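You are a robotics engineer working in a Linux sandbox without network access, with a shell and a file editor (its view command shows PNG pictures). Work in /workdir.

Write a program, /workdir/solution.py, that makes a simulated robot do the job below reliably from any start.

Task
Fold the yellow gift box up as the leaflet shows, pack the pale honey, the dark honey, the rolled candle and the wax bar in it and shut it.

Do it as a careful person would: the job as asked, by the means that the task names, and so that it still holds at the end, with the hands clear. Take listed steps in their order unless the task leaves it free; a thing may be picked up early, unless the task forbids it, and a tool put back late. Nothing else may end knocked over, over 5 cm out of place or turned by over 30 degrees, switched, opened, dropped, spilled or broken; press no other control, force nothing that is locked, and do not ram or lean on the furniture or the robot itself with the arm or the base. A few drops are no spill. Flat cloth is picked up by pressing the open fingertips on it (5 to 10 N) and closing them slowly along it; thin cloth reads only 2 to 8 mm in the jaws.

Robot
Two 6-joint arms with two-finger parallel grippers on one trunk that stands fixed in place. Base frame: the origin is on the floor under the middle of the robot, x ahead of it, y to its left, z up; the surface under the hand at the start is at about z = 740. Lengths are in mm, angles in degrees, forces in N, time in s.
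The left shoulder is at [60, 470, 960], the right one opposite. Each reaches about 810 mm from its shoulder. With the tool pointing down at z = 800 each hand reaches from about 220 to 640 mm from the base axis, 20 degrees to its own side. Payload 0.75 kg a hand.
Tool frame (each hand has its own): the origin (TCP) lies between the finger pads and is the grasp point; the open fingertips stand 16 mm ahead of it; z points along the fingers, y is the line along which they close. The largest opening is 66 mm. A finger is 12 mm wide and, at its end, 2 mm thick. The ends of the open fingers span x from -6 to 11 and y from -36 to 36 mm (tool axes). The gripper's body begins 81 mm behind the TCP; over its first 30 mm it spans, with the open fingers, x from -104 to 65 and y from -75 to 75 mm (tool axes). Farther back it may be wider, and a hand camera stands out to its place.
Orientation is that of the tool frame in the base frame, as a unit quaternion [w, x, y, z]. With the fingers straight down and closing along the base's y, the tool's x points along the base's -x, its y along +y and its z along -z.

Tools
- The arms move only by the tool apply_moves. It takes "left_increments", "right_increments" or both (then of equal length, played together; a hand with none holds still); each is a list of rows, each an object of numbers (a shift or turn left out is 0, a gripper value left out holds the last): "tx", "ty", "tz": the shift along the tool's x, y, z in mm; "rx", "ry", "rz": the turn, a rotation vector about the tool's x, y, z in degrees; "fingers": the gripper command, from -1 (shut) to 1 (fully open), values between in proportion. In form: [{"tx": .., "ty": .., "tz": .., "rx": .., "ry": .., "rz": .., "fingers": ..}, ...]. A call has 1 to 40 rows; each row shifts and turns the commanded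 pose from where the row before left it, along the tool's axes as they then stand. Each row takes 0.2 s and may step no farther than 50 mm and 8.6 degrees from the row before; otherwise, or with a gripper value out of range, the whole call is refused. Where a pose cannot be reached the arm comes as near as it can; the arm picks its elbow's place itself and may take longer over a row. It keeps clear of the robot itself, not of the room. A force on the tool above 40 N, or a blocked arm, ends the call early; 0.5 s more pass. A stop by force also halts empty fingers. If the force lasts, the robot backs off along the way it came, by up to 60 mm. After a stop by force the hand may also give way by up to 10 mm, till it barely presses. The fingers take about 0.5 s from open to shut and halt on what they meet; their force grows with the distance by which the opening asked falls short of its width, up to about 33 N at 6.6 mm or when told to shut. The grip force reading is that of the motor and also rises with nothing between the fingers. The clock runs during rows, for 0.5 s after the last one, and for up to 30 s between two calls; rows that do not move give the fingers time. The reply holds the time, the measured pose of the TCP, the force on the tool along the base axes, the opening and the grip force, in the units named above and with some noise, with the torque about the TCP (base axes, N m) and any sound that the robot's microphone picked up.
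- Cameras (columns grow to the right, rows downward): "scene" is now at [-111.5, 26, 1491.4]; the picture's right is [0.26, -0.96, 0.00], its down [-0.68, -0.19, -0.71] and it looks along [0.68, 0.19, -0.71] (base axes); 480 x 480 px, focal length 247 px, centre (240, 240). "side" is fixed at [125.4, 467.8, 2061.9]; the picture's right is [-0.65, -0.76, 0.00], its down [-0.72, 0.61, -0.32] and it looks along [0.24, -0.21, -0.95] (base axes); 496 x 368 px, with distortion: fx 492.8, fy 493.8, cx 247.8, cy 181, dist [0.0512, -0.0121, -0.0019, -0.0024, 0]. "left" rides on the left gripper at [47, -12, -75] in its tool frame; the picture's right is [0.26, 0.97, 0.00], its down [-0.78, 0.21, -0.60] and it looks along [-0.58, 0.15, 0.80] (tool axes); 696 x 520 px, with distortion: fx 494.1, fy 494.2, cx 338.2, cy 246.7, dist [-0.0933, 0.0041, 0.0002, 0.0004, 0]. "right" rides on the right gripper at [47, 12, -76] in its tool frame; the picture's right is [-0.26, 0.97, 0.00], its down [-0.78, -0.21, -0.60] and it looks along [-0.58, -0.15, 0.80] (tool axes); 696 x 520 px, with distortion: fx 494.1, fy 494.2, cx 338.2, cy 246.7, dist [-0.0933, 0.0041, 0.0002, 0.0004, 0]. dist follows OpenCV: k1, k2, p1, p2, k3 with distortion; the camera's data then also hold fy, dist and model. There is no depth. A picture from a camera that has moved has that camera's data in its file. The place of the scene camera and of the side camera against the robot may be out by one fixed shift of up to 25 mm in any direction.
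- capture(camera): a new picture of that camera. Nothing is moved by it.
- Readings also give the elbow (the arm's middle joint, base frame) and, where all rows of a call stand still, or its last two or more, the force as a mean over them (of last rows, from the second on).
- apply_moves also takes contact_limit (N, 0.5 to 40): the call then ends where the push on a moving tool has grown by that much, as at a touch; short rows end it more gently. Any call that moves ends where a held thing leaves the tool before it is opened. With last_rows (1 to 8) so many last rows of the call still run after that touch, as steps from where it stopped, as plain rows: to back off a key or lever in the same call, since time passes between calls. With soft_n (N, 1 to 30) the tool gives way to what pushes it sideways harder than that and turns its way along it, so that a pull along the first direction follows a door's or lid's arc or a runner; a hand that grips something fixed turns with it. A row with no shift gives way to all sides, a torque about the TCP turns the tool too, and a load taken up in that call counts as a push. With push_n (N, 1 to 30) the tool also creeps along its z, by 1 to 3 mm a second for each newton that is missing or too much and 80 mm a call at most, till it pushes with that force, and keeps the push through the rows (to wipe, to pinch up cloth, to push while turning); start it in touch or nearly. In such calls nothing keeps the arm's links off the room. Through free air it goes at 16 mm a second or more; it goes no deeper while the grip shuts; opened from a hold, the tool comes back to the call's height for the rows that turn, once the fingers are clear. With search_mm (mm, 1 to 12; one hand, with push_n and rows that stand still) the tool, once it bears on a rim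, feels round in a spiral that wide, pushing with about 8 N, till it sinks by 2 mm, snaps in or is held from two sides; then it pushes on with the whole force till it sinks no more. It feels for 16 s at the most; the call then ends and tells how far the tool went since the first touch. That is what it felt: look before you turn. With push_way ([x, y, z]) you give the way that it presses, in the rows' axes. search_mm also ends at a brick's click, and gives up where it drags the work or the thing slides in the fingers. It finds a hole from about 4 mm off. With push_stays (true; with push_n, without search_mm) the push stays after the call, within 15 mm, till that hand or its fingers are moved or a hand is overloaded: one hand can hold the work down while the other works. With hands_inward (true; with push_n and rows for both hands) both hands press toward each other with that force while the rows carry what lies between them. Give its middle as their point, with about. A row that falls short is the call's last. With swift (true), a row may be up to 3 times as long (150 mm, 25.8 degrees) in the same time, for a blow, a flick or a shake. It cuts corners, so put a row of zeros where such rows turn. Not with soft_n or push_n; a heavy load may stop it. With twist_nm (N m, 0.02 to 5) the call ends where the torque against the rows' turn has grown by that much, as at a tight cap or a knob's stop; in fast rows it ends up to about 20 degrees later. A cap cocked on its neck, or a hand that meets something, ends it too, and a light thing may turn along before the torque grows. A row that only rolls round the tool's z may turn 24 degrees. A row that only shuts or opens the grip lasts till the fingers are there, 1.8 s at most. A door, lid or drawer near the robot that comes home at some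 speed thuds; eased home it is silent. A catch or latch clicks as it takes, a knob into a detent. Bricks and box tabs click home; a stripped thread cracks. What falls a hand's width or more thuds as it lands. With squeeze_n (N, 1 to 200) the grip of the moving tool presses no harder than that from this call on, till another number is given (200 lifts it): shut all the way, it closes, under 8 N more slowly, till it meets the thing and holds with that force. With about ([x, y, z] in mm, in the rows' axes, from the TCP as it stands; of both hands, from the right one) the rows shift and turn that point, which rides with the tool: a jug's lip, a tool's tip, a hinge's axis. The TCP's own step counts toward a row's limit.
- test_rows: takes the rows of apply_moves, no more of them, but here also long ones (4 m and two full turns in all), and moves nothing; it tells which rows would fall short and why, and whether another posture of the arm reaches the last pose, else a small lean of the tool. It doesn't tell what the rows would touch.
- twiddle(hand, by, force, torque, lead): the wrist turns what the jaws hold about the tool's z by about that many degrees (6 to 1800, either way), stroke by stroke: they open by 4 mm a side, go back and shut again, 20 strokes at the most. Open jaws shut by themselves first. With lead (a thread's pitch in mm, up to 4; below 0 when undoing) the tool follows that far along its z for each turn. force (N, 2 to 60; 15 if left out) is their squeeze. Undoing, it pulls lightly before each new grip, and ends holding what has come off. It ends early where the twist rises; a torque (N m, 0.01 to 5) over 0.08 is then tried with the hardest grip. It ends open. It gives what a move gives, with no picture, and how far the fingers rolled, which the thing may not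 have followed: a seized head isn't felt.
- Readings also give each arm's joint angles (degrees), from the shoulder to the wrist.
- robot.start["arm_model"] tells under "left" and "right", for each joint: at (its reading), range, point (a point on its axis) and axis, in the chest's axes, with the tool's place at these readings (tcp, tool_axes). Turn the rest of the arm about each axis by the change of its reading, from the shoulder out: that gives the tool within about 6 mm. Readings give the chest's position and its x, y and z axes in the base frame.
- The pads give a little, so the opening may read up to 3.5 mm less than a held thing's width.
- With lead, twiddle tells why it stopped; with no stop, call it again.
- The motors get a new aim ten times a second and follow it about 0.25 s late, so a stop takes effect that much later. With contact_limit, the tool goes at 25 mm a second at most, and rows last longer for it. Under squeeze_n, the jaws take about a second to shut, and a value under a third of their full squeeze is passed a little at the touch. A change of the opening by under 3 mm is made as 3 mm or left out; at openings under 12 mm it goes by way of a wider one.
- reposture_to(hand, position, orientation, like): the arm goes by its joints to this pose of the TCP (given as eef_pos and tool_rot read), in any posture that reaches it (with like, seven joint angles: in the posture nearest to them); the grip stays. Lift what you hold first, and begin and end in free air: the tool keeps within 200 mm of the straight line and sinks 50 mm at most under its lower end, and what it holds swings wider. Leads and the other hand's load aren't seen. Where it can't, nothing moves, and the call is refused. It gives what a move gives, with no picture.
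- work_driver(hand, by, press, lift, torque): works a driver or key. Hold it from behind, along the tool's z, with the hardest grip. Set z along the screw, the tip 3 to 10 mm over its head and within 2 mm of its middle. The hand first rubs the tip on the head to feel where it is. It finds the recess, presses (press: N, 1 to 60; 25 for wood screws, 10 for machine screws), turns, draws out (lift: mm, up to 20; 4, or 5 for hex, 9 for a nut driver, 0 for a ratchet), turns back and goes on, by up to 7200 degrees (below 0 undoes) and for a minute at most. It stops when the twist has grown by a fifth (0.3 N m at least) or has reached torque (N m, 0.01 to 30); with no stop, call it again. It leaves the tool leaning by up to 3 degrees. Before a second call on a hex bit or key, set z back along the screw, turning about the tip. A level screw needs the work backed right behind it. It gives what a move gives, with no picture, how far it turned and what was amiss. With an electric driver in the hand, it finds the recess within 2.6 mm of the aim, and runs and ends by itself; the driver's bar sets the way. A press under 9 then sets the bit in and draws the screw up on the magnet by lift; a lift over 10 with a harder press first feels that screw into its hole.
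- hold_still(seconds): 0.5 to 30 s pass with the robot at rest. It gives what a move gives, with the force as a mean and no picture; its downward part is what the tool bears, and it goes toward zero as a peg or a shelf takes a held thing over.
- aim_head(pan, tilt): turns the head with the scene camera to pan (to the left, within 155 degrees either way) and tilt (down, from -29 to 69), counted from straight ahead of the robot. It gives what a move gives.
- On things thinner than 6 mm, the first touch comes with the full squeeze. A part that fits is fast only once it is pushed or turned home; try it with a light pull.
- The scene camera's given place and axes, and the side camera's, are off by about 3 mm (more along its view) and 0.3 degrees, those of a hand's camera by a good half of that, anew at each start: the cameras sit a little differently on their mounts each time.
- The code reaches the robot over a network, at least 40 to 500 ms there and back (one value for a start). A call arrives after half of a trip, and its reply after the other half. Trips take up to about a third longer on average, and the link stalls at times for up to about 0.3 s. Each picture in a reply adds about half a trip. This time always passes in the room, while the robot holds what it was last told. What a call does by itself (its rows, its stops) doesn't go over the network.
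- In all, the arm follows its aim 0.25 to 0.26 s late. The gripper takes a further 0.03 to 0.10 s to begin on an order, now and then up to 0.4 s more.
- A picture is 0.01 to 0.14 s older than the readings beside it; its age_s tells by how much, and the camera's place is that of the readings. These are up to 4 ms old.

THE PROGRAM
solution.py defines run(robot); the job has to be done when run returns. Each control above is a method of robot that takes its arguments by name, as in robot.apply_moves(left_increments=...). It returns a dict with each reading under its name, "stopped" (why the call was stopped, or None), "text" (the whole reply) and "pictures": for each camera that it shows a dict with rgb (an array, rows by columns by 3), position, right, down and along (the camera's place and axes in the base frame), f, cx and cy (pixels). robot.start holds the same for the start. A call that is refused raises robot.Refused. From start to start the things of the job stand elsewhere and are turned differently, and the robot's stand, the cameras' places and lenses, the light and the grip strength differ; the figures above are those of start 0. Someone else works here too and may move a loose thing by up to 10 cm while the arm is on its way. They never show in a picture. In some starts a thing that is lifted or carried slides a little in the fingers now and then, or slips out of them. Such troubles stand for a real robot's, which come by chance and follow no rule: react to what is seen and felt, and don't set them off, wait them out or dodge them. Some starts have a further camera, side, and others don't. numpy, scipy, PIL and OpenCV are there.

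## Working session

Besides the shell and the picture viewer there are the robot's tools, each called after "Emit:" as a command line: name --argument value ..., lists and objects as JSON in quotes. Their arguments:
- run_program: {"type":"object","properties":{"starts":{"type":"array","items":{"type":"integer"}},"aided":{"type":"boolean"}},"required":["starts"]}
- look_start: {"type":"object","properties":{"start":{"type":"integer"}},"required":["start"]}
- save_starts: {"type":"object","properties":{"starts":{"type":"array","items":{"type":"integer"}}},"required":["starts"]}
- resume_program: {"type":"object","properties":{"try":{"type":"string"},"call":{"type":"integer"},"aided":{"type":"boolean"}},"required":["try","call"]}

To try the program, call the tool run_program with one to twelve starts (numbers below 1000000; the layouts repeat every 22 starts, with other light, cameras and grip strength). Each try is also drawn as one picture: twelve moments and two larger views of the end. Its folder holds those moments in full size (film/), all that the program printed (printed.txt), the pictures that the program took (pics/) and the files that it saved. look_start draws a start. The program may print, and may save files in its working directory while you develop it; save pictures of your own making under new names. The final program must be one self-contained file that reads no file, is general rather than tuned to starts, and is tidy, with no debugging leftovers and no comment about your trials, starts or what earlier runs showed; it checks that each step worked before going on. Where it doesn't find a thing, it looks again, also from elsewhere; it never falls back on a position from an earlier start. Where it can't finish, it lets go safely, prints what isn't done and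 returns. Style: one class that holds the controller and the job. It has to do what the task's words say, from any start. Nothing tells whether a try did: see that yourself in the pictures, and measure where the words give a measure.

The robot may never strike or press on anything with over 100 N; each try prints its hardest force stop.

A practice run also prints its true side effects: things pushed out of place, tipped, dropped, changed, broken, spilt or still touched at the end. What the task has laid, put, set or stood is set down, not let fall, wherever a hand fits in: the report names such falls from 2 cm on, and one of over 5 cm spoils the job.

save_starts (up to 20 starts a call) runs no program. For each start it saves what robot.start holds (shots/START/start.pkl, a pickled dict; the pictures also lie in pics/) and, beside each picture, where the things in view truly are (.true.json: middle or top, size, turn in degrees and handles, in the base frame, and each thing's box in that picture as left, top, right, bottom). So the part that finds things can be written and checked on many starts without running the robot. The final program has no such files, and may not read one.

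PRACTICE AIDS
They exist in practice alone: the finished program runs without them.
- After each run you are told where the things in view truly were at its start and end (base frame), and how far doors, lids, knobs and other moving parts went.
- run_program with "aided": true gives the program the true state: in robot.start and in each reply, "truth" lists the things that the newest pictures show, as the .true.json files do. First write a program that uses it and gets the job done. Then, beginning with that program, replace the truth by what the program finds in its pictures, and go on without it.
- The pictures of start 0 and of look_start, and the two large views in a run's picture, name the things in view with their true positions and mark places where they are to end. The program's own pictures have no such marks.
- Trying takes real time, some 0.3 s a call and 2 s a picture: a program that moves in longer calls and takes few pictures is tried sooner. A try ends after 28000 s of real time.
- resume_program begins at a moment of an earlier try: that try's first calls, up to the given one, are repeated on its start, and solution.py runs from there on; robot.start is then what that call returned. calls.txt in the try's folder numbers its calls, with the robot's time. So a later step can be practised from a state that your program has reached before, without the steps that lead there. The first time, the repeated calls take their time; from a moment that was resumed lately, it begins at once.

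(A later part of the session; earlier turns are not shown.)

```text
truly, at the end (base frame, mm): yellow gift box middle [441.0, 268.0, 741.0], turned -60.0 degrees; pale honey middle [486.0, 244.0, 762.0], turned -76.0 degrees; yellow gift box inside top [444.0, 270.0, 743.0], turned -60.0 degrees; dark honey middle [456.0, 285.0, 762.0], turned -60.0 degrees; rolled candle middle [437.0, 247.0, 760.0], turned -74.0 degrees; wax bar middle [415.0, 306.0, 753.0], turned 32.0 degrees; yellow gift box left wall top middle [395.0, 346.0, 804.0], turned to 92.9 degrees (shut 90.0, open 0.0); yellow gift box lid middle [441.0, 268.0, 803.0], turned to 90.7 degrees (shut 90.0, open 0.0); yellow gift box left lid wing middle [400.0, 339.0, 779.0], turned to 91.5 degrees (shut 90.0, open 0.0); yellow gift box left front ear middle [368.0, 330.0, 772.0], turned to 89.5 degrees (shut 90.0, open 0.0); yellow gift box left outer wall middle [394.0, 349.0, 773.0], turned to 89.6 degrees (shut 90.0, open 0.0); yellow gift box left inner wall middle [397.0, 342.0, 773.0], turned to 86.4 degrees (shut 90.0, open 0.0); yellow gift box front wall middle [392.0, 239.0, 773.0], turned to 89.2 degrees (shut 90.0, open 0.0); yellow gift box tuck flap middle [394.0, 241.0, 773.0], turned to 88.9 degrees (shut 90.0, open 0.0); yellow gift box left back ear middle [422.0, 361.0, 771.0], turned to 89.5 degrees (shut 90.0, open 0.0); yellow gift box right wall top middle [486.0, 190.0, 804.0], turned to 93.7 degrees (shut 90.0, open 0.0)
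truly, parts that move: yellow gift box back wall turns from 90 (shut) to 0 (open) degrees: -0 at the start, -0 to 148.2 on the way, 91.2 at the end; yellow gift box left back ear turns from 90 (shut) to 0 (open) degrees: 0 at the start, -27.8 to 162.7 on the way, 89.5 at the end; yellow gift box left outer wall turns from 90 (shut) to 0 (open) degrees: -0 at the start, -0 to 90.4 on the way, 89.6 at the end; yellow gift box front wall turns from 90 (shut) to 0 (open) degrees: 0 at the start, 0 to 147.3 on the way, 89.2 at the end; yellow gift box right back ear turns from 90 (shut) to 0 (open) degrees: 0 at the start, -12.8 to 144.1 on the way, 89.5 at the end; yellow gift box lid turns from 90 (shut) to 0 (open) degrees: -0 at the start, -9.3 to 90.7 on the way, 90.7 at the end; yellow gift box right outer wall turns from 90 (shut) to 0 (open) degrees: -0 at the start, -0 to 90.4 on the way, 89.6 at the end; yellow gift box left wall top turns from 90 (shut) to 0 (open) degrees: 0 at the start, 0 to 98.7 on the way, 92.9 at the end

start 77: the program ran to its end; ended at 1493 s after 588 calls; force stops 0; side effects: none; picture: runs/115_start77/film.png
truly, at the start (base frame, mm): yellow gift box middle [353.0, 105.0, 741.0], turned -113.0 degrees; pale honey middle [261.0, -206.0, 767.0], turned 21.0 degrees; yellow gift box inside top [357.0, 104.0, 743.0], turned -113.0 degrees; dark honey middle [335.0, -177.0, 767.0], turned 21.0 degrees; rolled candle middle [297.0, -299.0, 765.0], turned 21.0 degrees; wax bar middle [372.0, -270.0, 758.0], turned 111.0 degrees; honey gift fittings board middle [316.0, -238.0, 744.0], turned 21.0 degrees; yellow gift box right outer wall middle [305.0, -10.0, 741.0], turned to -0.0 degrees (shut 90.0,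 open 0.0); yellow gift box right front ear middle [229.0, 32.0, 741.0], turned to -0.0 degrees (shut 90.0, open 0.0); yellow gift box right wall top middle [292.0, -42.0, 741.0], turned to 0.0 degrees (shut 90.0, open 0.0); yellow gift box front wall middle [272.0, 139.0, 741.0], turned to 0.0 degrees (shut 90.0, open 0.0); yellow gift box right inner wall middle [278.0, -74.0, 741.0], turned to 0.0 degrees (shut 90.0, open 0.0); yellow gift box right back ear middle [389.0, -34.0, 741.0], turned to 0.0 degrees (shut 90.0, open 0.0); yellow gift box right lid wing middle [474.0, -59.0, 741.0], turned to 0.0 degrees (shut 90.0, open 0.0); yellow gift box back wall middle [434.0, 71.0, 741.0], turned to -0.0 degrees (shut 90.0, open 0.0); yellow gift box left front ear middle [317.0, 245.0, 741.0], turned to -0.0 degrees (shut 90.0, open 0.0)
truly, at the end (base frame, mm): yellow gift box middle [436.0, 260.0, 741.0], turned -59.0 degrees; pale honey middle [481.0, 237.0, 762.0], turned 44.0 degrees; yellow gift box inside top [439.0, 262.0, 743.0], turned -59.0 degrees; rolled candle middle [432.0, 238.0, 760.0], turned 57.0 degrees; wax bar middle [410.0, 297.0, 753.0], turned -147.0 degrees; yellow gift box left wall top middle [389.0, 337.0, 805.0], turned to 85.1 degrees (shut 90.0, open 0.0); yellow gift box lid middle [436.0, 260.0, 803.0], turned to 90.1 degrees (shut 90.0, open 0.0); yellow gift box left lid wing middle [394.0, 330.0, 780.0], turned to 91.9 degrees (shut 90.0, open 0.0); yellow gift box left front ear middle [362.0, 321.0, 772.0], turned to 89.5 degrees (shut 90.0, open 0.0); yellow gift box left inner wall middle [391.0, 334.0, 774.0], turned to 94.3 degrees (shut 90.0, open 0.0); yellow gift box left outer wall middle [387.0, 340.0, 773.0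], turned to 89.6 degrees (shut 90.0, open 0.0); yellow gift box left back ear middle [416.0, 353.0, 771.0], turned to 89.5 degrees (shut 90.0, open 0.0); yellow gift box tuck flap middle [390.0, 232.0, 774.0], turned to 89.6 degrees (shut 90.0, open 0.0); yellow gift box front wall middle [387.0, 231.0, 773.0], turned to 89.2 degrees (shut 90.0, open 0.0); yellow gift box right wall top middle [483.0, 183.0, 804.0], turned to 92.9 degrees (shut 90.0, open 0.0); yellow gift box back wall middle [484.0, 289.0, 773.0], turned to 91.2 degrees (shut 90.0, open 0.0)
truly, parts that move: yellow gift box right outer wall turns from 90 (shut) to 0 (open) degrees: -0 at the start, -0 to 90.4 on the way, 89.6 at the end; yellow gift box right front ear turns from 90 (shut) to 0 (open) degrees: -0 at the start, -12.3 to 151.4 on the way, 89.5 at the end; yellow gift box right wall top turns from 90 (shut) to 0 (open) degrees: 0 at the start, 0 to 99.5 on the way, 92.9 at the end; yellow gift box front wall turns from 90 (shut) to 0 (open) degrees: 0 at the start, 0 to 147.7 on the way, 89.2 at the end; yellow gift box right inner wall turns from 90 (shut) to 0 (open) degrees: 0 at the start, -0.1 to 103.2 on the way, 86.4 at the end; yellow gift box right back ear turns from 90 (shut) to 0 (open) degrees: 0 at the start, -13 to 162.1 on the way, 89.5 at the end; yellow gift box right lid wing turns from 90 (shut) to 0 (open) degrees: 0 at the start, 0 to 158.5 on the way, 91.4 at the end; yellow gift box back wall turns from 90 (shut) to 0 (open) degrees: -0 at the start, -0.1 to 147.8 on the way, 91.2 at the end

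start 78: the program ran to its end; ended at 1219 s after 580 calls; force stops 0; side effects: none; picture: runs/115_start78/film.png
truly, at the start (base frame, mm): yellow gift box middle [378.0, 288.0, 741.0], turned -119.0 degrees; pale honey middle [481.0, -50.0, 767.0], turned -45.0 degrees; yellow gift box inside top [381.0, 286.0, 743.0], turned -119.0 degrees; dark honey middle [538.0, -107.0, 767.0], turned -45.0 degrees; rolled candle middle [410.0, -120.0, 765.0], turned -45.0 degrees; wax bar middle [466.0, -177.0, 758.0], turned 45.0 degrees; honey gift fittings board middle [474.0, -113.0, 744.0], turned -45.0 degrees; yellow gift box right outer wall middle [317.0, 179.0, 741.0], turned to -0.0 degrees (shut 90.0, open 0.0); yellow gift box right back ear middle [398.0, 146.0, 741.0], turned to 0.0 degrees (shut 90.0, open 0.0); yellow gift box right wall top middle [300.0, 149.0, 741.0], turned to 0.0 degrees (shut 90.0, open 0.0); yellow gift box back wall middle [455.0, 246.0, 741.0], turned to -0.0 degrees (shut 90.0, open 0.0); yellow gift box right front ear middle [246.0, 230.0, 741.0], turned to -0.0 degrees (shut 90.0, open 0.0); yellow gift box right inner wall middle [284.0, 119.0, 741.0], turned to 0.0 degrees (shut 90.0, open 0.0); yellow gift box front wall middle [301.0, 331.0, 741.0], turned to 0.0 degrees (shut 90.0, open 0.0); yellow gift box right lid wing middle [479.0, 111.0, 741.0], turned to 0.0 degrees (shut 90.0, open 0.0); yellow gift box lid middle [530.0, 204.0, 741.0], turned to -0.0 degrees (shut 90.0, open 0.0)
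truly, at the end (base frame, mm): yellow gift box middle [454.0, 264.0, 741.0], turned -62.0 degrees; pale honey middle [496.0, 231.0, 762.0], turned 28.0 degrees; yellow gift box inside top [457.0, 266.0, 743.0], turned -62.0 degrees; dark honey middle [470.0, 280.0, 762.0], turned 29.0 degrees; rolled candle middle [448.0, 240.0, 760.0], turned 45.0 degrees; wax bar middle [426.0, 304.0, 753.0], turned -155.0 degrees; yellow gift box left wall top middle [412.0, 344.0, 805.0], turned to 80.7 degrees (shut 90.0, open 0.0); yellow gift box lid middle [454.0, 264.0, 803.0], turned to 90.5 degrees (shut 90.0, open 0.0); yellow gift box left front ear middle [384.0, 329.0, 772.0], turned to 89.5 degrees (shut 90.0, open 0.0); yellow gift box left lid wing middle [416.0, 337.0, 780.0], turned to 90.8 degrees (shut 90.0, open 0.0); yellow gift box left inner wall middle [414.0, 341.0, 775.0], turned to 98.5 degrees (shut 90.0, open 0.0); yellow gift box left outer wall middle [410.0, 347.0, 773.0], turned to 89.6 degrees (shut 90.0, open 0.0); yellow gift box tuck flap middle [406.0, 239.0, 773.0], turned to 89.1 degrees (shut 90.0, open 0.0); yellow gift box front wall middle [403.0, 238.0, 773.0], turned to 89.2 degrees (shut 90.0, open 0.0); yellow gift box left back ear middle [439.0, 358.0, 771.0], turned to 89.5 degrees (shut 90.0, open 0.0); yellow gift box right wall top middle [496.0, 184.0, 804.0], turned to 93.6 degrees (shut 90.0, open 0.0)
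truly, parts that move: yellow gift box right outer wall turns from 90 (shut) to 0 (open) degrees: -0 at the start, -0 to 90.4 on the way, 89.6 at the end; yellow gift box right back ear turns from 90 (shut) to 0 (open) degrees: 0 at the start, -11.9 to 139.5 on the way, 89.5 at the end; yellow gift box right wall top turns from 90 (shut) to 0 (open) degrees: 0 at the start, 0 to 99.7 on the way, 93.6 at the end; yellow gift box back wall turns from 90 (shut) to 0 (open) degrees: -0 at the start, -0 to 147.3 on the way, 91.2 at the end; yellow gift box right front ear turns from 90 (shut) to 0 (open) degrees: -0 at the start, -9.9 to 152 on the way, 89.5 at the end; yellow gift box right inner wall turns from 90 (shut) to 0 (open) degrees: 0 at the start, 0 to 99.9 on the way, 85.8 at the end; yellow gift box front wall turns from 90 (shut) to 0 (open) degrees: 0 at the start, -0.1 to 146.5 on the way, 89.2 at the end; yellow gift box right lid wing turns from 90 (shut) to 0 (open) degrees: 0 at the start, 0 to 159.2 on the way, 90.5 at the end

start 83: the program ran to its end; ended at 1251 s after 589 calls; force stops 0; side effects: none; picture: runs/115_start83/film.png
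truly, at the start (base frame, mm): yellow gift box middle [380.0, 300.0, 741.0], turned -84.0 degrees; pale honey middle [529.0, 18.0, 767.0], turned -34.0 degrees; yellow gift box inside top [384.0, 300.0, 743.0], turned -84.0 degrees; dark honey middle [596.0, -26.0, 767.0], turned -34.0 degrees; rolled candle middle [474.0, -65.0, 765.0], turned -34.0 degrees; wax bar middle [540.0, -109.0, 758.0], turned 56.0 degrees; yellow gift box right inner wall middle [401.0, 107.0, 741.0], turned to 0.0 degrees (shut 90.0, open 0.0); honey gift fittings board middle [535.0, -45.0, 744.0], turned -34.0 degrees; yellow gift box right outer wall middle [393.0, 176.0, 741.0], turned to -0.0 degrees (shut 90.0, open 0.0); yellow gift box right front ear middle [306.0, 176.0, 741.0], turned to -0.0 degrees (shut 90.0, open 0.0); yellow gift box right wall top middle [397.0, 141.0, 741.0], turned to 0.0 degrees (shut 90.0, open 0.0); yellow gift box front wall middle [293.0, 291.0, 741.0], turned to 0.0 degrees (shut 90.0, open 0.0); yellow gift box right back ear middle [478.0, 195.0, 741.0], turned to 0.0 degrees (shut 90.0, open 0.0); yellow gift box back wall middle [468.0, 309.0, 741.0], turned to -0.0 degrees (shut 90.0, open 0.0); yellow gift box left front ear middle [282.0, 405.0, 741.0], turned to -0.0 degrees (shut 90.0, open 0.0); yellow gift box left outer wall middle [367.0, 424.0, 741.0], turned to -0.0 degrees (shut 90.0, open 0.0)
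truly, at the end (base frame, mm): yellow gift box middle [441.0, 264.0, 741.0], turned -59.0 degrees; pale honey middle [484.0, 234.0, 762.0], turned 40.0 degrees; yellow gift box inside top [444.0, 266.0, 743.0], turned -59.0 degrees; dark honey middle [455.0, 282.0, 762.0], turned 53.0 degrees; rolled candle middle [440.0, 242.0, 760.0], turned 99.0 degrees; wax bar middle [414.0, 302.0, 753.0], turned -147.0 degrees; yellow gift box left wall top middle [395.0, 341.0, 804.0], turned to 94.3 degrees (shut 90.0, open 0.0); yellow gift box lid middle [441.0, 264.0, 803.0], turned to 90.8 degrees (shut 90.0, open 0.0); yellow gift box left lid wing middle [400.0, 334.0, 779.0], turned to 91.1 degrees (shut 90.0, open 0.0); yellow gift box left front ear middle [367.0, 325.0, 772.0], turned to 89.5 degrees (shut 90.0, open 0.0); yellow gift box left outer wall middle [393.0, 344.0, 773.0], turned to 89.6 degrees (shut 90.0, open 0.0); yellow gift box left inner wall middle [397.0, 338.0, 773.0], turned to 85.1 degrees (shut 90.0, open 0.0); yellow gift box left back ear middle [421.0, 357.0, 771.0], turned to 89.5 degrees (shut 90.0, open 0.0); yellow gift box front wall middle [392.0, 235.0, 773.0], turned to 89.2 degrees (shut 90.0, open 0.0); yellow gift box tuck flap middle [394.0, 236.0, 773.0], turned to 88.8 degrees (shut 90.0, open 0.0); yellow gift box right wall top middle [486.0, 186.0, 804.0], turned to 93.2 degrees (shut 90.0, open 0.0)
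truly, parts that move: yellow gift box right inner wall turns from 90 (shut) to 0 (open) degrees: 0 at the start, 0 to 99.2 on the way, 86.1 at the end; yellow gift box right outer wall turns from 90 (shut) to 0 (open) degrees: -0 at the start, -0 to 90.4 on the way, 89.6 at the end; yellow gift box right front ear turns from 90 (shut) to 0 (open) degrees: -0 at the start, -10.7 to 157.8 on the way, 89.5 at the end; yellow gift box right wall top turns from 90 (shut) to 0 (open) degrees: 0 at the start, 0 to 99.4 on the way, 93.2 at the end; yellow gift box front wall turns from 90 (shut) to 0 (open) degrees: 0 at the start, -0.4 to 147 on the way, 89.2 at the end; yellow gift box right back ear turns from 90 (shut) to 0 (open) degrees: 0 at the start, -12.4 to 167.4 on the way, 89.5 at the end; yellow gift box back wall turns from 90 (shut) to 0 (open) degrees: -0 at the start, -0 to 147.5 on the way, 91.2 at the end; yellow gift box left front ear turns from 90 (shut) to 0 (open) degrees: -0 at the start, -22.9 to 151.5 on the way, 89.5 at the end

start 85: the program ran to its end; ended at 1336 s after 552 calls; force stops 0; side effects: none; picture: runs/115_start85/film.png
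truly, at the start (base frame, mm): yellow gift box middle [265.0, 338.0, 741.0], turned -73.0 degrees; pale honey middle [363.0, -104.0, 767.0], turned 69.0 degrees; yellow gift box inside top [269.0, 339.0, 743.0], turned -73.0 degrees; dark honey middle [392.0, -29.0, 767.0], turned 69.0 degrees; rolled candle middle [457.0, -139.0, 765.0], turned 69.0 degrees; wax bar middle [485.0, -64.0, 758.0], turned 159.0 degrees; honey gift fittings board middle [424.0, -84.0, 744.0], turned 69.0 degrees; yellow gift box right lid wing middle [463.0, 288.0, 741.0], turned to 0.0 degrees (shut 90.0, open 0.0); yellow gift box right back ear middle [382.0, 253.0, 741.0], turned to 0.0 degrees (shut 90.0, open 0.0); yellow gift box lid middle [432.0, 389.0, 741.0], turned to -0.0 degrees (shut 90.0, open 0.0); yellow gift box back wall middle [350.0, 363.0, 741.0], turned to -0.0 degrees (shut 90.0, open 0.0); yellow gift box tuck flap middle [511.0, 413.0, 741.0], turned to -0.0 degrees (shut 90.0, open 0.0); yellow gift box right outer wall middle [302.0, 218.0, 741.0], turned to -0.0 degrees (shut 90.0, open 0.0); honey gift leaflet middle [686.0, 349.0, 873.0], turned -80.0 degrees; yellow gift box right wall top middle [312.0, 185.0, 741.0], turned to 0.0 degrees (shut 90.0, open 0.0); yellow gift box right inner wall middle [322.0, 152.0, 741.0], turned to 0.0 degrees (shut 90.0, open 0.0)
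truly, at the end (base frame, mm): yellow gift box middle [428.0, 273.0, 741.0], turned -54.0 degrees; pale honey middle [470.0, 249.0, 762.0], turned 168.0 degrees; yellow gift box inside top [432.0, 275.0, 743.0], turned -54.0 degrees; wax bar middle [401.0, 310.0, 753.0], turned -143.0 degrees; yellow gift box left wall top middle [375.0, 346.0, 805.0], turned to 85.9 degrees (shut 90.0, open 0.0); yellow gift box lid middle [429.0, 273.0, 803.0], turned to 90.3 degrees (shut 90.0, open 0.0); yellow gift box left lid wing middle [381.0, 339.0, 780.0], turned to 92.4 degrees (shut 90.0, open 0.0); yellow gift box left front ear middle [350.0, 327.0, 772.0], turned to 89.5 degrees (shut 90.0, open 0.0); yellow gift box left inner wall middle [378.0, 343.0, 774.0], turned to 93.4 degrees (shut 90.0, open 0.0); yellow gift box left outer wall middle [373.0, 348.0, 773.0], turned to 89.6 degrees (shut 90.0, open 0.0); yellow gift box left back ear middle [400.0, 364.0, 771.0], turned to 89.5 degrees (shut 90.0, open 0.0); yellow gift box tuck flap middle [385.0, 241.0, 774.0], turned to 89.4 degrees (shut 90.0, open 0.0); yellow gift box front wall middle [382.0, 239.0, 773.0], turned to 89.3 degrees (shut 90.0, open 0.0); yellow gift box back wall middle [474.0, 306.0, 773.0], turned to 91.1 degrees (shut 90.0, open 0.0); yellow gift box right wall top middle [481.0, 200.0, 805.0], turned to 87.2 degrees (shut 90.0, open 0.0); yellow gift box right lid wing middle [476.0, 207.0, 780.0], turned to 91.7 degrees (shut 90.0, open 0.0)
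truly, parts that move: yellow gift box right lid wing turns from 90 (shut) to 0 (open) degrees: 0 at the start, 0 to 159.3 on the way, 91.7 at the end; yellow gift box right back ear turns from 90 (shut) to 0 (open) degrees: 0 at the start, -13.1 to 140.9 on the way, 89.5 at the end; yellow gift box lid turns from 90 (shut) to 0 (open) degrees: -0 at the start, -11.1 to 90.3 on the way, 90.3 at the end; yellow gift box back wall turns from 90 (shut) to 0 (open) degrees: -0 at the start, -0 to 148.3 on the way, 91.1 at the end; yellow gift box tuck flap turns from 90 (shut) to 0 (open) degrees: -0 at the start, -30.9 to 123.9 on the way, 89.4 at the end; yellow gift box right outer wall turns from 90 (shut) to 0 (open) degrees: -0 at the start, -0 to 90.4 on the way, 89.6 at the end; yellow gift box right wall top turns from 90 (shut) to 0 (open) degrees: 0 at the start, -0.2 to 99.7 on the way, 87.2 at the end; yellow gift box right inner wall turns from 90 (shut) to 0 (open) degrees: 0 at the start, -0.4 to 107.9 on the way, 92.2 at the end
```

```bash
cd /workdir; cp -r src src_115; ./keep 115; ./sm 115
```

```text
== 115_start20: #334 step14 lock_side[1] t=734
FAIL fold_ear (1, -1) the crease ('back ear', -1) stands at -7 degrees only
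FAIL seat_back () the crease back stands at 78 degrees only
FAIL seat_back () the crease back stands at 78 degrees only
FAIL lock_side (1,) the tabs of the side wall didn't click
FAIL lock_side (1,) stopped in row 19 (left hand): the force on the tool passed its limit at 40 N (the reading
FAIL lock_side (1,) stopped in row 20 (left hand): the force on the tool passed its limit at 40 N (the reading
HALT stopped in row 20 (left hand): the force on the tool passed its limit at 40 N (the readings are from after the stop); the commanded pose is now t
== 115_start52: #384 step21 pack['dark honey'] t=957
FAIL pack ('dark honey',) stopped in row 13 (left hand): the held thing left the tool; the commanded pose is now the
FAIL pack ('dark honey',) not seen: dark honey
FAIL pack ('dark honey',) not seen: dark honey
HALT not seen: dark honey
== 115_start60: #601 END t=1397 400
== 115_start64: #555 END t=1221 600
== 115_start67: #613 END t=1293 486
FAIL pack ('dark honey',) the left hand can't get at the dark honey
== 115_start72: #511 END t=1083 231
== 115_start77: #588 END t=1492 643
== 115_start78: #580 END t=1219 352
== 115_start83: #589 END t=1251 431
== 115_start85: #552 END t=1335 493
```

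```bash
cd /workdir && grep -n "^#\|FAIL\|LOOK" data/115_start20/out.txt | sed -n '12,60p' | cut -c1-170; ./lg 115 52 384 412 "travel|settle"; ./lg 115 67 400 470 "travel|settle|set_down|grip" | grep -B8 -A6 FAIL
```

```text
109:LOOK 1 [352.2 457.7  -2.8] d [8.2 3.7 0.3] rfe=0/-12 rbe=-1/-9
111:#114 step5 fold_ear[-1, -1] t=267
130:LOOK 1 [351.1 453.2  -2.9] d [7.9 4.4 0.6] fw=70/70 rfe=89/89 rbe=-1/-9
131:#133 step6 fold_ear[-1, 1] t=305
149:LOOK 1 [348.3 456.3  -2.2] d [8.  4.4 0.8] fw=70/70 lfe=89/90 rbe=-2/-9
150:#151 step7 fold_ear[1, -1] t=344
180:LOOK 1 [345.4 478.    0.4] d [7.7 4.2 0.3] bw=67/68 rbe=-7/-8
181:FAIL fold_ear (1, -1) the crease ('back ear', -1) stands at -7 degrees only
185:LOOK 1 [346.1 477.8   0.5] d [8.4 3.8 0.5]
216:LOOK 1 [351.8 483.7  -0.8] d [8.2 4.4 0.7] bw=57/58 rfe=83/71 rbe=80/81
217:#215 step8 fold_ear[1, 1] t=469
247:LOOK 1 [352.8 482.4   0.3] d [7.5 3.7 0.6] bw=55/57 lfe=89/72 lbe=79/80 rfe=83/71
248:#245 step9 carry['rocking'] t=528
258:LOOK 1 [395.6 480.8  -0.4] d [7.9 4.2 0.3] lfe=90/72 rfe=83/71
260:#254 step10 rock[-1] t=548
273:LOOK 1 [396.4 479.7  -0.9] d [7.7 4.4 0.6] row=41/41
274:#267 step11 rock[1] t=584
286:LOOK 1 [397.5 479.8  -1. ] d [8.1 4.3 0.5] tuck=6/-0 lfe=73/88 low=43/43
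287:#279 step12 carry['sides'] t=620
289:#279 step13 seat_back[] t=620
303:LOOK 1 [401.8 475.9   3.1] d [8.1 4.9 0.1] bw=78/79 low=33/33
304:FAIL seat_back () the crease back stands at 78 degrees only
308:LOOK 1 [402.3 475.3   3.2] d [8.6 4.3 0.2]
322:LOOK 1 [408.9 472.2   7.4] d [7.9 4.2 0.4] bw=78/79 low=33/33
323:FAIL seat_back () the crease back stands at 78 degrees only
327:LOOK 1 [409.1 471.8   7.5] d [8.  3.8 0.4]
338:LOOK 1 [442.6 481.2   2.2] d [9.4 4.8 0.5]
349:LOOK 1 [445.4 479.8   5.3] d [8.3 4.8 0.3] bw=78/79 low=33/33
350:#334 step14 lock_side[1] t=734
381:FAIL lock_side (1,) the tabs of the side wall didn't click
389:LOOK 1 [440.7 499.2   6.2] d [8.  4.2 0.3] low=49/50 lwt=48/41 liw=61/66
392:FAIL lock_side (1,) stopped in row 19 (left hand): the force on the tool passed its limit at 40 N (the reading
400:LOOK 1 [440.6 499.5   6.5] d [8.  5.2 0.7] lwt=47/41
403:FAIL lock_side (1,) stopped in row 20 (left hand): the force on the tool passed its limit at 40 N (the reading
GOODS left dark [261.5 -177.5 25. 8. 0. ] d[0.5 -1.5]
STILL dark honey True 0.91
391 take [-314 -408 28] e [-0.2 1.7 0.8] F [0 14 3] w 66.0 box[-1 1 1]-0/0 
394 grip [-314 -408 28] e [-0.7 -0.1 3.4] F [0 -13 0] w 38.5 box[-1 1 1]-0/0 
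395 STOP row 13 (left hand): the held thing left the tool [-183 -331 87] e [0. 0. 0.] F [-1 6 0] w 0.0 box[-1 1 1]0/0 
FAIL pack ('dark honey',) row 13 (left hand): the held thing left the tool; the commanded pose is now the
397 reposture [-185 -321 297] e [183.6 536.6 1. ] F [7 -2 3] w 0.0 box[-1 1 1]-0/0 
LOOK 1 [432.9 305. 18.3] d [2. -0.6 0.2] lwt=89/80 liw=89/99
PLACE packing [432.9 305. 18.3] -> [432.9 305. 18.3] [30. 30.]
GOODS left dark [361.7 -67.1 25. 8. 0. ] d[-16.3 49.9]
FAIL pack ('dark honey',) not seen: dark honey
STILL dark honey False 0.11
GOODS left dark [538.8 -73.8 40. 8. 0. ] d[-10.2 -5.8]
FAIL pack ('dark honey',) the left hand can't get at the dark honey
407 let_go [-60 -230 226] e [-0.9 0.1 1.9] F [1 0 -4] w 65.9 box[8 4 1]0/0 
LOOK 1 [474.4 293.7 12.4] d [-7.9 -5.2 -0.3]
PLACE packing [474.4 293.7 12.4] -> [474.4 293.7 12.4] [30. 30.]
GOODS right dark [540.2 -73. 2. 8. 0. ] d[-8.8 -5. ]
STILL dark honey True 0.72
419 take [-13 -370 28] e [1.7 0.5 -4.2] F [-9 -3 4] w 65.9 box[9 3 1]0/0 
```

```bash
cd /workdir && ./lg 115 20 56 112 "travel|settle|reposture" | grep -E "rbe|rfe|#|LOOK|PLACE"; ./lg 115 20 151 360 "travel|settle|reposture|sweep" | grep -E "=|#|FAIL|STOP|click|press" | cut -c1-135; ls data/115_start52 | tail -16 | tr '\n' ' '
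```

```text
LOOK 1 [375. 342.4 12. ] d [9. 3.8 0.2] lbe=26/26
PLACE front wall [375. 342.4 12. ] -> [440. 360. 0.] [-77.6 30. ]
LOOK 1 [430. 357.4 -5.1] d [10.1 3.6 0.6] bw=78/79 lbe=4/3
#77 step3 raise_wall[-1] t=168
LOOK 1 [430.9 357.3 -3.6] d [9.5 4.3 0.5] lfe=26/26
99 raise_wall [-55 122 43] e [-0.2 0.4 1.4] F [5 5 -1] w 2.0 box[2 -6 29]6/11 lfe=5 lwt=6 liw=3 fw=93 rfe=-12
LOOK 1 [444. 359.2 4.3] d [8.8 4.1 0.6] fw=87/87 lfe=2/4 rfe=0/-12
#103 step4 carry['ears'] t=241
PLACE ears [444. 359.2 4.3] -> [350. 460. -2.] [-14. 26.3]
159 press [45 -126 8] e [-0.3 -1.2 -0.2] F [4 -3 10] w 65.9 box[-11 19 2]2/0 
172 press [19 -113 6] e [0.8 0.8 1. ] F [0 0 10] w 8.3 box[-10 20 1]2/0 
LOOK 1 [345.4 478. 0.4] d [7.7 4.2 0.3] bw=67/68 rbe=-7/-8
FAIL fold_ear (1, -1) the crease ('back ear', -1) stands at -7 degrees only
193 press [45 -126 8] e [0.4 -1.8 0.2] F [2 -1 7] w 65.5 box[-9 -2 1]-1/0 
206 press [19 -113 6] e [1.9 -0.3 0.8] F [2 -1 7] w 7.0 box[-6 1 1]-0/0 
LOOK 1 [351.8 483.7 -0.8] d [8.2 4.4 0.7] bw=57/58 rfe=83/71 rbe=80/81
#215 step8 fold_ear[1, 1] t=469
219 approach [45 126 14] e [-0.8 1.4 -0.5] F [1 2 3] w 66.1 box[-10 -9 2]-0/0 lbe=1
223 press [45 126 8] e [-1.5 0. -0.6] F [3 3 12] w 65.9 box[-10 -9 2]-0/0 
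236 press [19 113 6] e [1.6 0.8 0.7] F [4 0 4] w 7.0 box[-8 -9 1]-0/0 bw=65
LOOK 1 [352.8 482.4 0.3] d [7.5 3.7 0.6] bw=55/57 lfe=89/72 lbe=79/80 rfe=83/71
#245 step9 carry['rocking'] t=528
248 take_front_wall [-58 0 21] e [0.1 -0.3 0.4] F [-6 0 2] w 2.0 box[-8 -4 2]-0/0 fw=87 bw=59
LOOK 1 [395.6 480.8 -0.4] d [7.9 4.2 0.3] lfe=90/72 rfe=83/71
#254 step10 rock[-1] t=548
260 rock [-99 -117 106] e [0.6 4.8 2.4] F [-6 4 10] w 2.0 box[-46 -87 107]49/79 fw=79 rfe=87 bw=66 row=79 rbe=84
261 rock [-99 -117 106] e [-1.7 0. 1.5] F [-5 4 9] w 2.0 box[-49 -91 108]54/81 row=81
263 rock [-57 20 21] e [1.1 -0.7 1.6] F [-6 -4 6] w 2.0 box[-7 -6 3]-1/1 fw=90 bw=68 row=42 rbe=80
264 rock [-57 20 21] e [-1. 1.2 -0. ] F [6 3 -5] w 29.9 box[-7 -5 1]-1/0 fw=87
LOOK 1 [396.4 479.7 -0.9] d [7.7 4.4 0.6] row=41/41
#267 step11 rock[1] t=584
272 rock [-99 117 106] e [0.2 -4.9 0.6] F [-3 -5 4] w 2.0 box[-46 79 108]-53/81 fw=80 lfe=87 low=81 lbe=86
273 rock [-99 117 106] e [-0.6 0.5 -0.1] F [-4 -5 4] w 2.0 box[-48 83 109]-60/84 low=83
275 rock [-57 -20 21] e [1. 1.2 1. ] F [-6 4 8] w 2.0 box[-7 -4 1]-0/0 fw=90 low=43 lbe=79
276 rock [-57 -20 21] e [-0.4 -0.2 -0.8] F [6 -2 -5] w 29.9 box[-7 -4 1]-1/0 fw=87
LOOK 1 [397.5 479.8 -1. ] d [8.1 4.3 0.5] tuck=6/-0 lfe=73/88 low=43/43
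#279 step12 carry['sides'] t=620
#279 step13 seat_back[] t=620
286 seat_back [23 90 43] e [3.2 0.7 3.3] F [2 -1 10] w 2.0 box[-2 -8 2]3/0 lbe=86 low=33 bw=91
287 seat_back [26 91 46] e [0.8 0.4 1.8] F [0 0 -1] w 2.0 box[-3 -9 2]4/0 lbe=84 bw=87
288 grip [26 91 46] e [0.2 0.3 1.3] F [-1 1 -6] w 29.9 box[-4 -9 1]4/0 lbe=80 bw=79
LOOK 1 [401.8 475.9 3.1] d [8.1 4.9 0.1] bw=78/79 low=33/33
FAIL seat_back () the crease back stands at 78 degrees only
303 seat_back [23 90 43] e [2.9 0.7 1.9] F [2 -1 9] w 2.0 box[-2 -8 2]3/0 lbe=86 low=30 bw=91
304 seat_back [26 91 46] e [1.3 1.4 0.5] F [0 0 0] w 2.0 box[-2 -7 1]4/0 lbe=84 low=33 bw=88
305 grip [26 91 46] e [0.4 2.9 -0.1] F [-2 0 -5] w 29.9 box[-2 -7 1]4/0 lbe=80 bw=79
LOOK 1 [408.9 472.2 7.4] d [7.9 4.2 0.4] bw=78/79 low=33/33
FAIL seat_back () the crease back stands at 78 degrees only
329 seat_back [23 90 43] e [3.1 -0.2 2.3] F [0 -1 10] w 2.0 box[-7 -7 2]1/0 lbe=88 bw=92
330 seat_back [26 91 46] e [2.3 1.9 1. ] F [0 0 0] w 2.0 box[-6 -6 1]3/0 lbe=85 bw=88
331 grip [26 91 46] e [2.4 2. 1.1] F [1 1 -4] w 29.9 box[-6 -6 1]3/0 lbe=80 bw=79
LOOK 1 [445.4 479.8 5.3] d [8.3 4.8 0.3] bw=78/79 low=33/33
#334 step14 lock_side[1] t=734
338 lock_side [-8 51 94] e [1.1 1.3 0.4] F [-4 3 4] w 2.0 box[-10 -1 2]-1/0 liw=19 lwt=39 low=90 lfe=90 lbe=92 bw=77
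339 lock_side [-8 38 67] e [1.2 1.1 3. ] F [6 -2 -3] w 24.1 box[-10 -2 1]-0/0 lwt=60 lbe=96
340 stroke [-8 34 66] e [1.5 1.2 2. ] F [6 -3 -2] w 27.2 box[-10 -3 1]-1/0 liw=21 lwt=67
341 stroke [-8 34 73] e [1.8 2.2 0.9] F [-6 -1 4] w 26.8 box[-10 -4 1]-0/0 lwt=72
342 stroke [-8 46 70] e [1.3 1.2 1.5] F [-6 -3 3] w 0.0 box[-10 -7 1]-0/0 liw=19 lwt=76 low=85 lbe=89
345 stroke [-8 72 62] e [1.7 0.4 0.7] F [-5 -2 4] w 64.4 box[-10 -12 1]-0/0 bw=78
346 stroke [-8 58 63] e [0.9 1.1 2.2] F [5 3 -2] w 45.4 box[-10 -19 1]0/0 low=88 lbe=95
347 stroke [-8 52 54] e [2. 2.4 2.9] F [0 4 7] w 43.0 box[-9 -22 1]0/0 lwt=70 liw=39 low=90 lbe=98
348 stroke [-8 47 46] e [3. 2. 2.3] F [2 3 7] w 39.8 box[-8 -28 1]0/0 lwt=68 liw=58 lbe=96
349 stroke [-8 82 35] e [0.7 2.1 1. ] F [0 0 5] w 26.1 box[-11 -3 1]-1/0 liw=91 lwt=63 low=89 lbe=89
350 stroke [-8 80 20] e [0.6 0.5 0.1] F [-1 1 6] w 27.9 box[-12 -4 1]-1/0 liw=98 bw=80
351 stroke [-8 85 20] e [0.9 0.4 -0.1] F [-6 -2 2] w 22.0 box[-12 -2 2]-1/0 liw=103
352 stroke [-5 89 21] e [0. 0. 0.] F [0 0 -1] w 14.9 box[-10 -2 3]-1/2 liw=110
354 stroke [-8 90 22] e [0. -1. -0.6] F [1 0 -4] w 8.6 box[-11 -6 11]-0/5 liw=113 lwt=67 bw=82
356 stroke [-8 90 22] e [-0.1 0.7 -0.8] F [-6 -1 4] w 8.3 box[-11 -4 2]-1/1 liw=112 lwt=68
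357 seat_tabs [-8 86 20] e [0.5 1.8 2.2] F [-1 4 10] w 11.2 box[-11 -8 3]-0/1 liw=106 low=90 lwt=74
358 seat_tabs [-8 85 20] e [2.9 3. 3.4] F [-5 6 12] w 15.7 box[-10 -10 3]-1/1 liw=104 lwt=77
360 seat_tabs [-8 82 20] e [4.8 2.5 5.6] F [-6 7 14] w 23.0 box[-8 -15 5]-1/2 liw=102 lwt=79
pic0390.pkl pic0401.pkl pic0403.pkl pic0405.pkl pic0407.pkl pic0409.pkl pic0411.pkl pic0413.pkl pic0417.pkl pic0419.pkl pic0421.pkl pic0423.pkl pic0425.pkl pic0427.pkl pic0429.pkl states.pkl 
```

```bash
cd /workdir && ./lg 115 20 64 159 "settle|reposture|sweep|pry" | cut -c1-125; grep -c . /dev/null; grep -H "LOOK.* r[bf]e=-\?[0-9]/-" data/1[01]*/out.txt | awk -F: '!s[$1]++' | cut -c1-150
```

```text
65 travel [98 133 24] e [1.6 3.1 -0.4] F [-8 -1 6] w 56.0 box[-10 -2 2]-0/0 
66 approach [98 111 24] e [0.1 -0.4 -0.2] F [11 1 -5] w 56.0 box[-10 -2 2]-0/0 
67 raise_wall [98 111 25] e [0.8 -0.9 1.6] F [7 0 0] w 2.0 box[-9 -6 2]-1/0 lbe=46
68 grip [98 111 25] e [0.7 -1. 1.7] F [6 0 -1] w 2.0 box[-9 -6 2]-1/0 
69 raise_wall [111 113 26] e [-57.9 9.4 16. ] F [6 2 -4] w 2.0 box[-10 -6 2]-0/0 lbe=-3 bw=96
70 raise_wall [111 113 26] e [9.9 2.1 11.6] F [9 2 3] w 4.1 box[51 1 2]-15/1 lbe=-25 bw=147
71 raise_wall [111 113 26] e [2.7 1.8 1.9] F [4 0 12] w 10.8 box[27 2 4]-21/1 lbe=-9 bw=141
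72 wait [20 116 26] e [2.9 2.2 2.7] F [3 3 11] w 9.2 box[-40 -10 3]-10/1 lbe=-11 llw=-2
73 raise_wall [55 122 43] e [-0.2 -0.7 -0.8] F [-7 -3 3] w 2.0 box[-19 -13 48]-6/18 lbe=5 lwt=8 low=2 liw=7 bw=93
74 grip [55 122 43] e [-0.2 -0.8 -0.8] F [-4 -1 3] w 29.9 box[-20 -6 1]-6/0 lwt=1 low=0 liw=1 bw=79
75 raise_wall [54 169 80] e [-1.3 -0.4 -0.2] F [0 -1 -4] w 29.9 box[-20 -6 1]-6/0 
76 travel [-124 71 296] e [1.7 0.8 -0.7] F [7 -1 4] w 65.9 box[-20 -6 1]-6/0 
LOOK 1 [430. 357.4 -5.1] d [10.1 3.6 0.6] bw=78/79 lbe=4/3
#77 step3 raise_wall[-1] t=168
78 travel [-85 114 7] e [-2.2 -0.1 -1.3] F [1 1 3] w 65.9 box[-10 -5 1]-1/0 
81 press [-85 114 2] e [1.3 0.2 0.6] F [3 1 23] w 65.9 box[-10 -5 2]-1/0 
88 travel [-85 115 296] e [-0.7 1.5 -2.1] F [1 0 -5] w 66.1 box[-8 -5 2]1/0 
90 travel [-168 90 287] e [1. 0.1 -0.8] F [6 -1 3] w 66.1 box[-8 -5 2]1/0 
LOOK 1 [430.9 357.3 -3.6] d [9.5 4.3 0.5] lfe=26/26
92 travel [-98 133 24] e [0.1 0.8 -0.8] F [-2 -2 6] w 56.0 box[-9 -5 2]-0/0 
93 approach [-98 111 24] e [-0.6 -0.3 -0.7] F [1 3 -8] w 56.0 box[-9 -5 2]-0/0 
94 raise_wall [-98 111 25] e [0.1 -2.3 0.7] F [3 2 0] w 2.0 box[-9 -8 2]0/0 lfe=47 bw=75
95 grip [-98 111 25] e [0.1 -2.3 0.7] F [2 2 0] w 2.0 box[-9 -9 2]0/0 
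96 raise_wall [-20 116 26] e [-42.4 3.4 16.9] F [-6 -4 4] w 2.0 box[-7 -8 2]-0/1 lfe=15 fw=68
97 raise_wall [-20 116 26] e [0.5 1. 8.2] F [-13 0 16] w 6.5 box[1 -10 2]-1/0 lfe=-24 fw=147
98 wait [-20 116 26] e [0.7 1.5 8. ] F [-11 1 16] w 6.3 box[1 -10 5]-1/2 lfe=-25 low=2
99 raise_wall [-55 122 43] e [-0.2 0.4 1.4] F [5 5 -1] w 2.0 box[2 -6 29]6/11 lfe=5 lwt=6 liw=3 fw=93 rfe=-12
100 grip [-55 122 43] e [-0.2 0.5 1.5] F [0 1 -1] w 29.9 box[4 -2 1]7/0 lfe=4 lwt=1 liw=1 fw=87 bw=73
101 raise_wall [-54 169 80] e [-0.5 1.5 1. ] F [-1 -1 -5] w 29.9 box[4 -2 1]7/0 
102 travel [-158 65 296] e [0.5 -1.3 -0.1] F [6 1 4] w 65.9 box[4 -2 1]7/0 
LOOK 1 [444. 359.2 4.3] d [8.8 4.1 0.6] fw=87/87 lfe=2/4 rfe=0/-12
#103 step4 carry['ears'] t=241
PLACE ears [444. 359.2 4.3] -> [350. 460. -2.] [-14. 26.3]
104 travel [-59 0 41] e [-1.9 -1.5 -1.5] F [1 0 4] w 40.0 box[-9 -3 1]-1/0 rbe=-9
105 approach [-58 0 21] e [-1.3 -0.6 -1.1] F [-1 0 3] w 40.0 box[-9 -3 1]-1/0 
108 take_front_wall [-58 0 21] e [1.4 -0.7 1.7] F [2 0 0] w 2.0 box[-8 -4 2]-1/0 
109 grip [-58 0 21] e [1.5 -0.7 1.7] F [2 0 0] w 2.0 box[-8 -4 2]-1/0 
110 carry [-143 114 21] e [2.1 -1.4 0.6] F [3 -7 14] w 2.0 box[-93 102 2]-7/0 bw=69
111 grip [-58 0 21] e [-0.6 1.5 -0.6] F [2 0 5] w 29.9 box[-6 -6 1]-1/0 
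112 carry [-60 0 61] e [0.5 0.2 0.2] F [0 1 -7] w 29.9 box[-6 -6 1]-1/0 
113 travel [-92 2 298] e [0.7 0.1 0.4] F [-6 1 -5] w 65.9 box[-6 -6 1]-1/0 
LOOK 1 [352.2 457.7 -2.8] d [8.2 3.7 0.3] rfe=0/-12 rbe=-1/-9
PLACE ears [352.2 457.7 -2.8] -> [352.2 457.7 -2.8] [25.9 25.9]
#114 step5 fold_ear[-1, -1] t=267
115 travel [-49 -152 39] e [-1.8 0.4 -1.3] F [0 0 3] w 65.9 box[-8 -4 1]-0/0 
116 approach [-47 -129 12] e [-0.8 0. -1. ] F [2 -2 2] w 65.9 box[-8 -4 1]-0/0 
120 press [-47 -129 6] e [0.8 -1.7 1.4] F [2 0 7] w 65.9 box[-8 -5 1]-0/0 
129 wait [-36 -106 11] e [-0. 0. -0.] F [4 1 13] w 64.4 box[-10 -7 1]-1/0 
132 travel [-105 -25 315] e [-0.1 0.1 1.1] F [7 -1 3] w 66.1 box[-9 -9 2]-1/0 
LOOK 1 [351.1 453.2 -2.9] d [7.9 4.4 0.6] fw=70/70 rfe=89/89 rbe=-1/-9
#133 step6 fold_ear[-1, 1] t=305
134 travel [-49 152 39] e [-1.1 -0.1 0.6] F [0 2 2] w 66.1 box[-7 -5 2]-0/0 
135 approach [-47 129 12] e [0. 0.7 1.4] F [1 2 3] w 66.1 box[-7 -5 2]-0/0 
138 press [-47 129 6] e [1.2 -0.1 0.8] F [0 -2 8] w 65.9 box[-7 -4 1]-1/0 
147 wait [-36 104 11] e [0. 0. -0.1] F [3 0 17] w 64.1 box[-11 -2 1]0/0 
150 travel [-106 28 315] e [-0.2 -0.9 -0. ] F [7 2 2] w 66.1 box[-11 -2 2]-0/0 
LOOK 1 [348.3 456.3 -2.2] d [8. 4.4 0.8] fw=70/70 lfe=89/90 rbe=-2/-9
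#151 step7 fold_ear[1, -1] t=344
152 travel [-103 27 315] e [-0.6 -0.7 0.3] F [-5 -1 -5] w 66.1 box[-8 -5 2]-1/0 
154 travel [47 -154 36] e [0.3 -3.7 -0.1] F [-4 2 3] w 66.1 box[-8 -5 2]-1/0 
155 approach [45 -126 14] e [-2. -0.2 -0.8] F [1 -2 3] w 66.1 box[-11 19 2]2/0 
159 press [45 -126 8] e [-0.3 -1.2 -0.2] F [4 -3 10] w 65.9 box[-11 19 2]2/0 
0
data/100_start3/out.txt:LOOK 1 [408.3 329.9  -9.1] d [-3.5  4.8  0.9] fw=85/84 lfe=2/3 rfe=0/-7
data/100_start4/out.txt:LOOK 1 [424.  280.6  -6. ] d [ 4.  -1.2 -0.4] fw=85/84 lfe=3/3 rfe=-0/-7
data/100_start5/out.txt:LOOK 1 [396.8 290.8 -13.6] d [-6.2 -3.3 -0.6] fw=85/84 lfe=3/3 rfe=0/-7
data/105_start5/out.txt:LOOK 1 [390.9 293.1 -16.8] d [-6.  -3.8 -0.5] fw=85/84 lfe=2/3 rfe=-0/-7
data/106_start2/out.txt:LOOK 1 [422.7 383.8  -6.1] d [-0.2  6.9  0.9] fw=87/86 lfe=3/4 rfe=-0/-11
data/106_start5/out.txt:LOOK 1 [393.1 295.7 -14.7] d [-6.3 -3.9 -0.7] fw=87/87 lfe=2/3 rfe=0/-12
data/106_start7/out.txt:LOOK 1 [438.4 344.8 -18.4] d [ 9.4 -1.6 -0.3] rfe=-0/-8 rbe=0/-11
data/106_start9/out.txt:LOOK 1 [414.1 339.8 -20.6] d [-7.9 -5.8 -0.5] rfe=-1/-11 rbe=-0/-12
data/108_start0/out.txt:LOOK 1 [424.2 278.5  -3.7] d [-5.2 -0.2  0.2] fw=87/87 lfe=3/4 rfe=1/-13
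data/108_start1/out.txt:LOOK 1 [421.1 349.8 -17.6] d [-8.8 -4.2 -0.5] rfe=-0/-11 rbe=-0/-12
data/108_start11/out.txt:LOOK 1 [434.3 333.4 -20.3] d [9.7 2.8 0.1] rfe=-0/-11 rbe=-0/-13
data/108_start14/out.txt:LOOK 1 [440.9 423.5   2.1] d [-1.4 -0.6  0.1] fw=87/87 lfe=2/4 rfe=-0/-12
data/108_start15/out.txt:LOOK 1 [379.5 395.2 -19.3] d [ 5.9 -4.9 -0.7] fw=87/87 lfe=2/4 rfe=-0/-12
data/108_start19/out.txt:LOOK 1 [411.1 349.6  -9.5] d [8.5 8.7 1.3] fw=87/86 lfe=3/3 rfe=-1/-12
data/108_start3/out.txt:LOOK 1 [411.3 331.   -8.5] d [-3.3  5.1  0.9] fw=87/87 lfe=4/4 rfe=0/-13
data/108_start4/out.txt:LOOK 1 [429.9 333.6 -20.2] d [ 4.9 -1.  -0.1] rfe=0/-13 rbe=0/-14
data/108_start6/out.txt:LOOK 1 [400.5 340.7 -13.4] d [6.  9.5 0.9] fw=86/86 lfe=3/4 rfe=-0/-10
data/108_start8/out.txt:LOOK 1 [395.2 191.7 -16.5] d [ 1.4 -0.5 -0.3] fw=87/87 lfe=3/3 rfe=0/-12
data/109_start0/out.txt:LOOK 1 [421.6 273.8  -5.8] d [-5.5 -0.3  0.2] fw=87/87 lfe=2/3 rfe=-0/-12
data/109_start1/out.txt:LOOK 1 [419.9 349.4 -18.1] d [-8.1 -4.6 -0.6] rfe=-0/-10 rbe=-0/-12
data/109_start10/out.txt:LOOK 1 [414.5 334.2 -19.5] d [-5.3  5.2  0.4] rfe=-0/-13 rbe=0/-14
data/109_start11/out.txt:LOOK 1 [434.8 333.8 -20.5] d [10.4  2.8  0.5] rfe=0/-11 rbe=-0/-13
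data/109_start12/out.txt:LOOK 1 [407.  267.9 -11.3] d [-0.7 -1.9 -0.1] fw=87/87 lfe=3/4 rfe=-0/-13
data/109_start13/out.txt:LOOK 1 [407.6 385.1  -9.9] d [-1.8  6.6  1. ] fw=87/87 lfe=3/3 rfe=-0/-12
data/109_start15/out.txt:LOOK 1 [366.1 402.  -29. ] d [ 5.7 -5.  -0.6] bw=86/86 lbe=3/3 rbe=0/-13
data/109_start16/out.txt:LOOK 1 [430.3 349.3 -17.6] d [ 2.3 -1.7 -0.2] rfe=-1/-12 rbe=-0/-13
data/109_start7/out.txt:LOOK 1 [440.6 343.3 -18.3] d [ 9.8 -1.5 -0.1] rfe=0/-9 rbe=-0/-11
data/109_start8/out.txt:LOOK 1 [421.3 324.6 -22.4] d [ 2.3 -1.  -0.2] rfe=-0/-12 rbe=-0/-13
data/112_start24/out.txt:LOOK 1 [416.  379.5  -9. ] d [-0.6  7.4  1.1] fw=87/87 lfe=3/4 rfe=-0/-12
data/112_start25/out.txt:LOOK 1 [411.5 334.3  -8.8] d [-3.2  5.4  0.7] fw=87/87 lfe=2/3 rfe=0/-12
data/112_start26/out.txt:LOOK 1 [429.4 333.1 -20.5] d [ 4.6 -1.3 -0.2] rfe=0/-12 rbe=0/-13
data/112_start27/out.txt:LOOK 1 [392.7 274.4 -13.6] d [-6.3 -3.8 -0.6] fw=86/86 lfe=3/4 rfe=1/-10
data/112_start28/out.txt:LOOK 1 [396.4 338.9 -13. ] d [6.1 8.8 1.1] fw=86/86 lfe=3/3 rfe=-0/-12
data/112_start31/out.txt:LOOK 1 [414.8 336.8 -20.9] d [-8.1 -5.8 -0.7] rfe=-1/-13 rbe=-0/-14
data/112_start36/out.txt:LOOK 1 [444.2 415.6   2.4] d [-0.5 -0.6  0.1] fw=86/86 lfe=3/4 rfe=-0/-10
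data/112_start39/out.txt:LOOK 1 [435.9 289.2  -2.8] d [ 6.7 -2.1  0.1] fw=87/87 lfe=3/3 rfe=0/-12
data/112_start40/out.txt:LOOK 1 [416.1 333.1 -20.3] d [-8.9 -8.2 -1. ] rfe=-0/-13 rbe=-0/-13
data/112_start41/out.txt:LOOK 1 [412.1 350.2  -8.2] d [7.1 8.2 1. ] fw=86/86 lfe=3/4 rfe=-0/-10
data/114_start20/out.txt:LOOK 1 [452.2 347.1   5.5] d [9.1 5.1 0.4] fw=87/87 lfe=2/4 rfe=0/-12
data/114_start21/out.txt:LOOK 1 [418.4 333.5 -20. ] d [-6.8  6.9  0.3] rfe=-1/-12 rbe=0/-13
data/114_start44/out.txt:LOOK 1 [417.2 275.9  -7.2] d [-6.  -0.2 -0. ] fw=87/87 lfe=3/4 rfe=0/-12
data/114_start45/out.txt:LOOK 1 [420.6 339.5 -19.9] d [-8.6 -3.7 -0.6] rfe=-0/-13 rbe=-0/-14
data/114_start51/out.txt:LOOK 1 [428.4 275.7  -2. ] d [ 9.1 -1.2  0.2] fw=86/86 lfe=3/4 rfe=0/-10
data/114_start54/out.txt:LOOK 1 [414.9 331.9 -20.6] d [-4.2  4.2  0.5] rfe=-0/-11 rbe=0/-13
data/114_start55/out.txt:LOOK 1 [435.1 335.5 -20.4] d [9.5 1.9 0.1] rfe=-0/-12 rbe=-0/-13
data/114_start56/out.txt:LOOK 1 [389.8 275.4 -15.3] d [-2.  -2.6 -0.2] fw=87/87 lfe=2/3 rfe=-0/-12
data/114_start60/out.txt:LOOK 1 [421.1 325.9 -22.2] d [ 3.5 -1.9 -0.4] rfe=-1/-13 rbe=-0/-13
data/115_start20/out.txt:LOOK 1 [444.  359.2   4.3] d [8.8 4.1 0.6] fw=87/87 lfe=2/4 rfe=0/-12
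data/115_start52/out.txt:LOOK 1 [418.1 322.9 -22.7] d [ 1.1 -0.9  0. ] rfe=-0/-9 rbe=-1/-11
data/115_start60/out.txt:LOOK 1 [423.4 320.3 -21.7] d [ 2.8 -1.6  0.1] rfe=-1/-12 rbe=-0/-13
data/115_start64/out.txt:LOOK 1 [445.7 348.8   4.3] d [8.4 3.9 0.4] fw=87/87 lfe=3/4 rfe=-0/-12
data/115_start67/out.txt:LOOK 1 [423.2 348.1 -17.7] d [-7.8 -3.9 -0.3] rfe=-0/-9 rbe=-0/-11
data/115_start72/out.txt:LOOK 1 [394.4 348.6 -11.5] d [4.8 8.8 1.2] fw=87/86 lfe=2/3 rfe=-0/-11
data/115_start77/out.txt:LOOK 1 [433.2 334.4 -20.7] d [10.6  3.4  0.3] rfe=0/-12 rbe=0/-13
data/115_start78/out.txt:LOOK 1 [403.4 274.2 -12.7] d [-2.3 -2.4 -0.3] fw=86/86 lfe=3/4 rfe=0/-10
data/115_start83/out.txt:LOOK 1 [436.6 296.   -0.3] d [ 6.8 -2.9 -0.2] fw=87/86 lfe=3/4 rfe=0/-11
data/115_start85/out.txt:LOOK 1 [413.9 338.8  -6.7] d [5.8 8.7 0.5] fw=87/87 lfe=2/3 rfe=-1/-12
```

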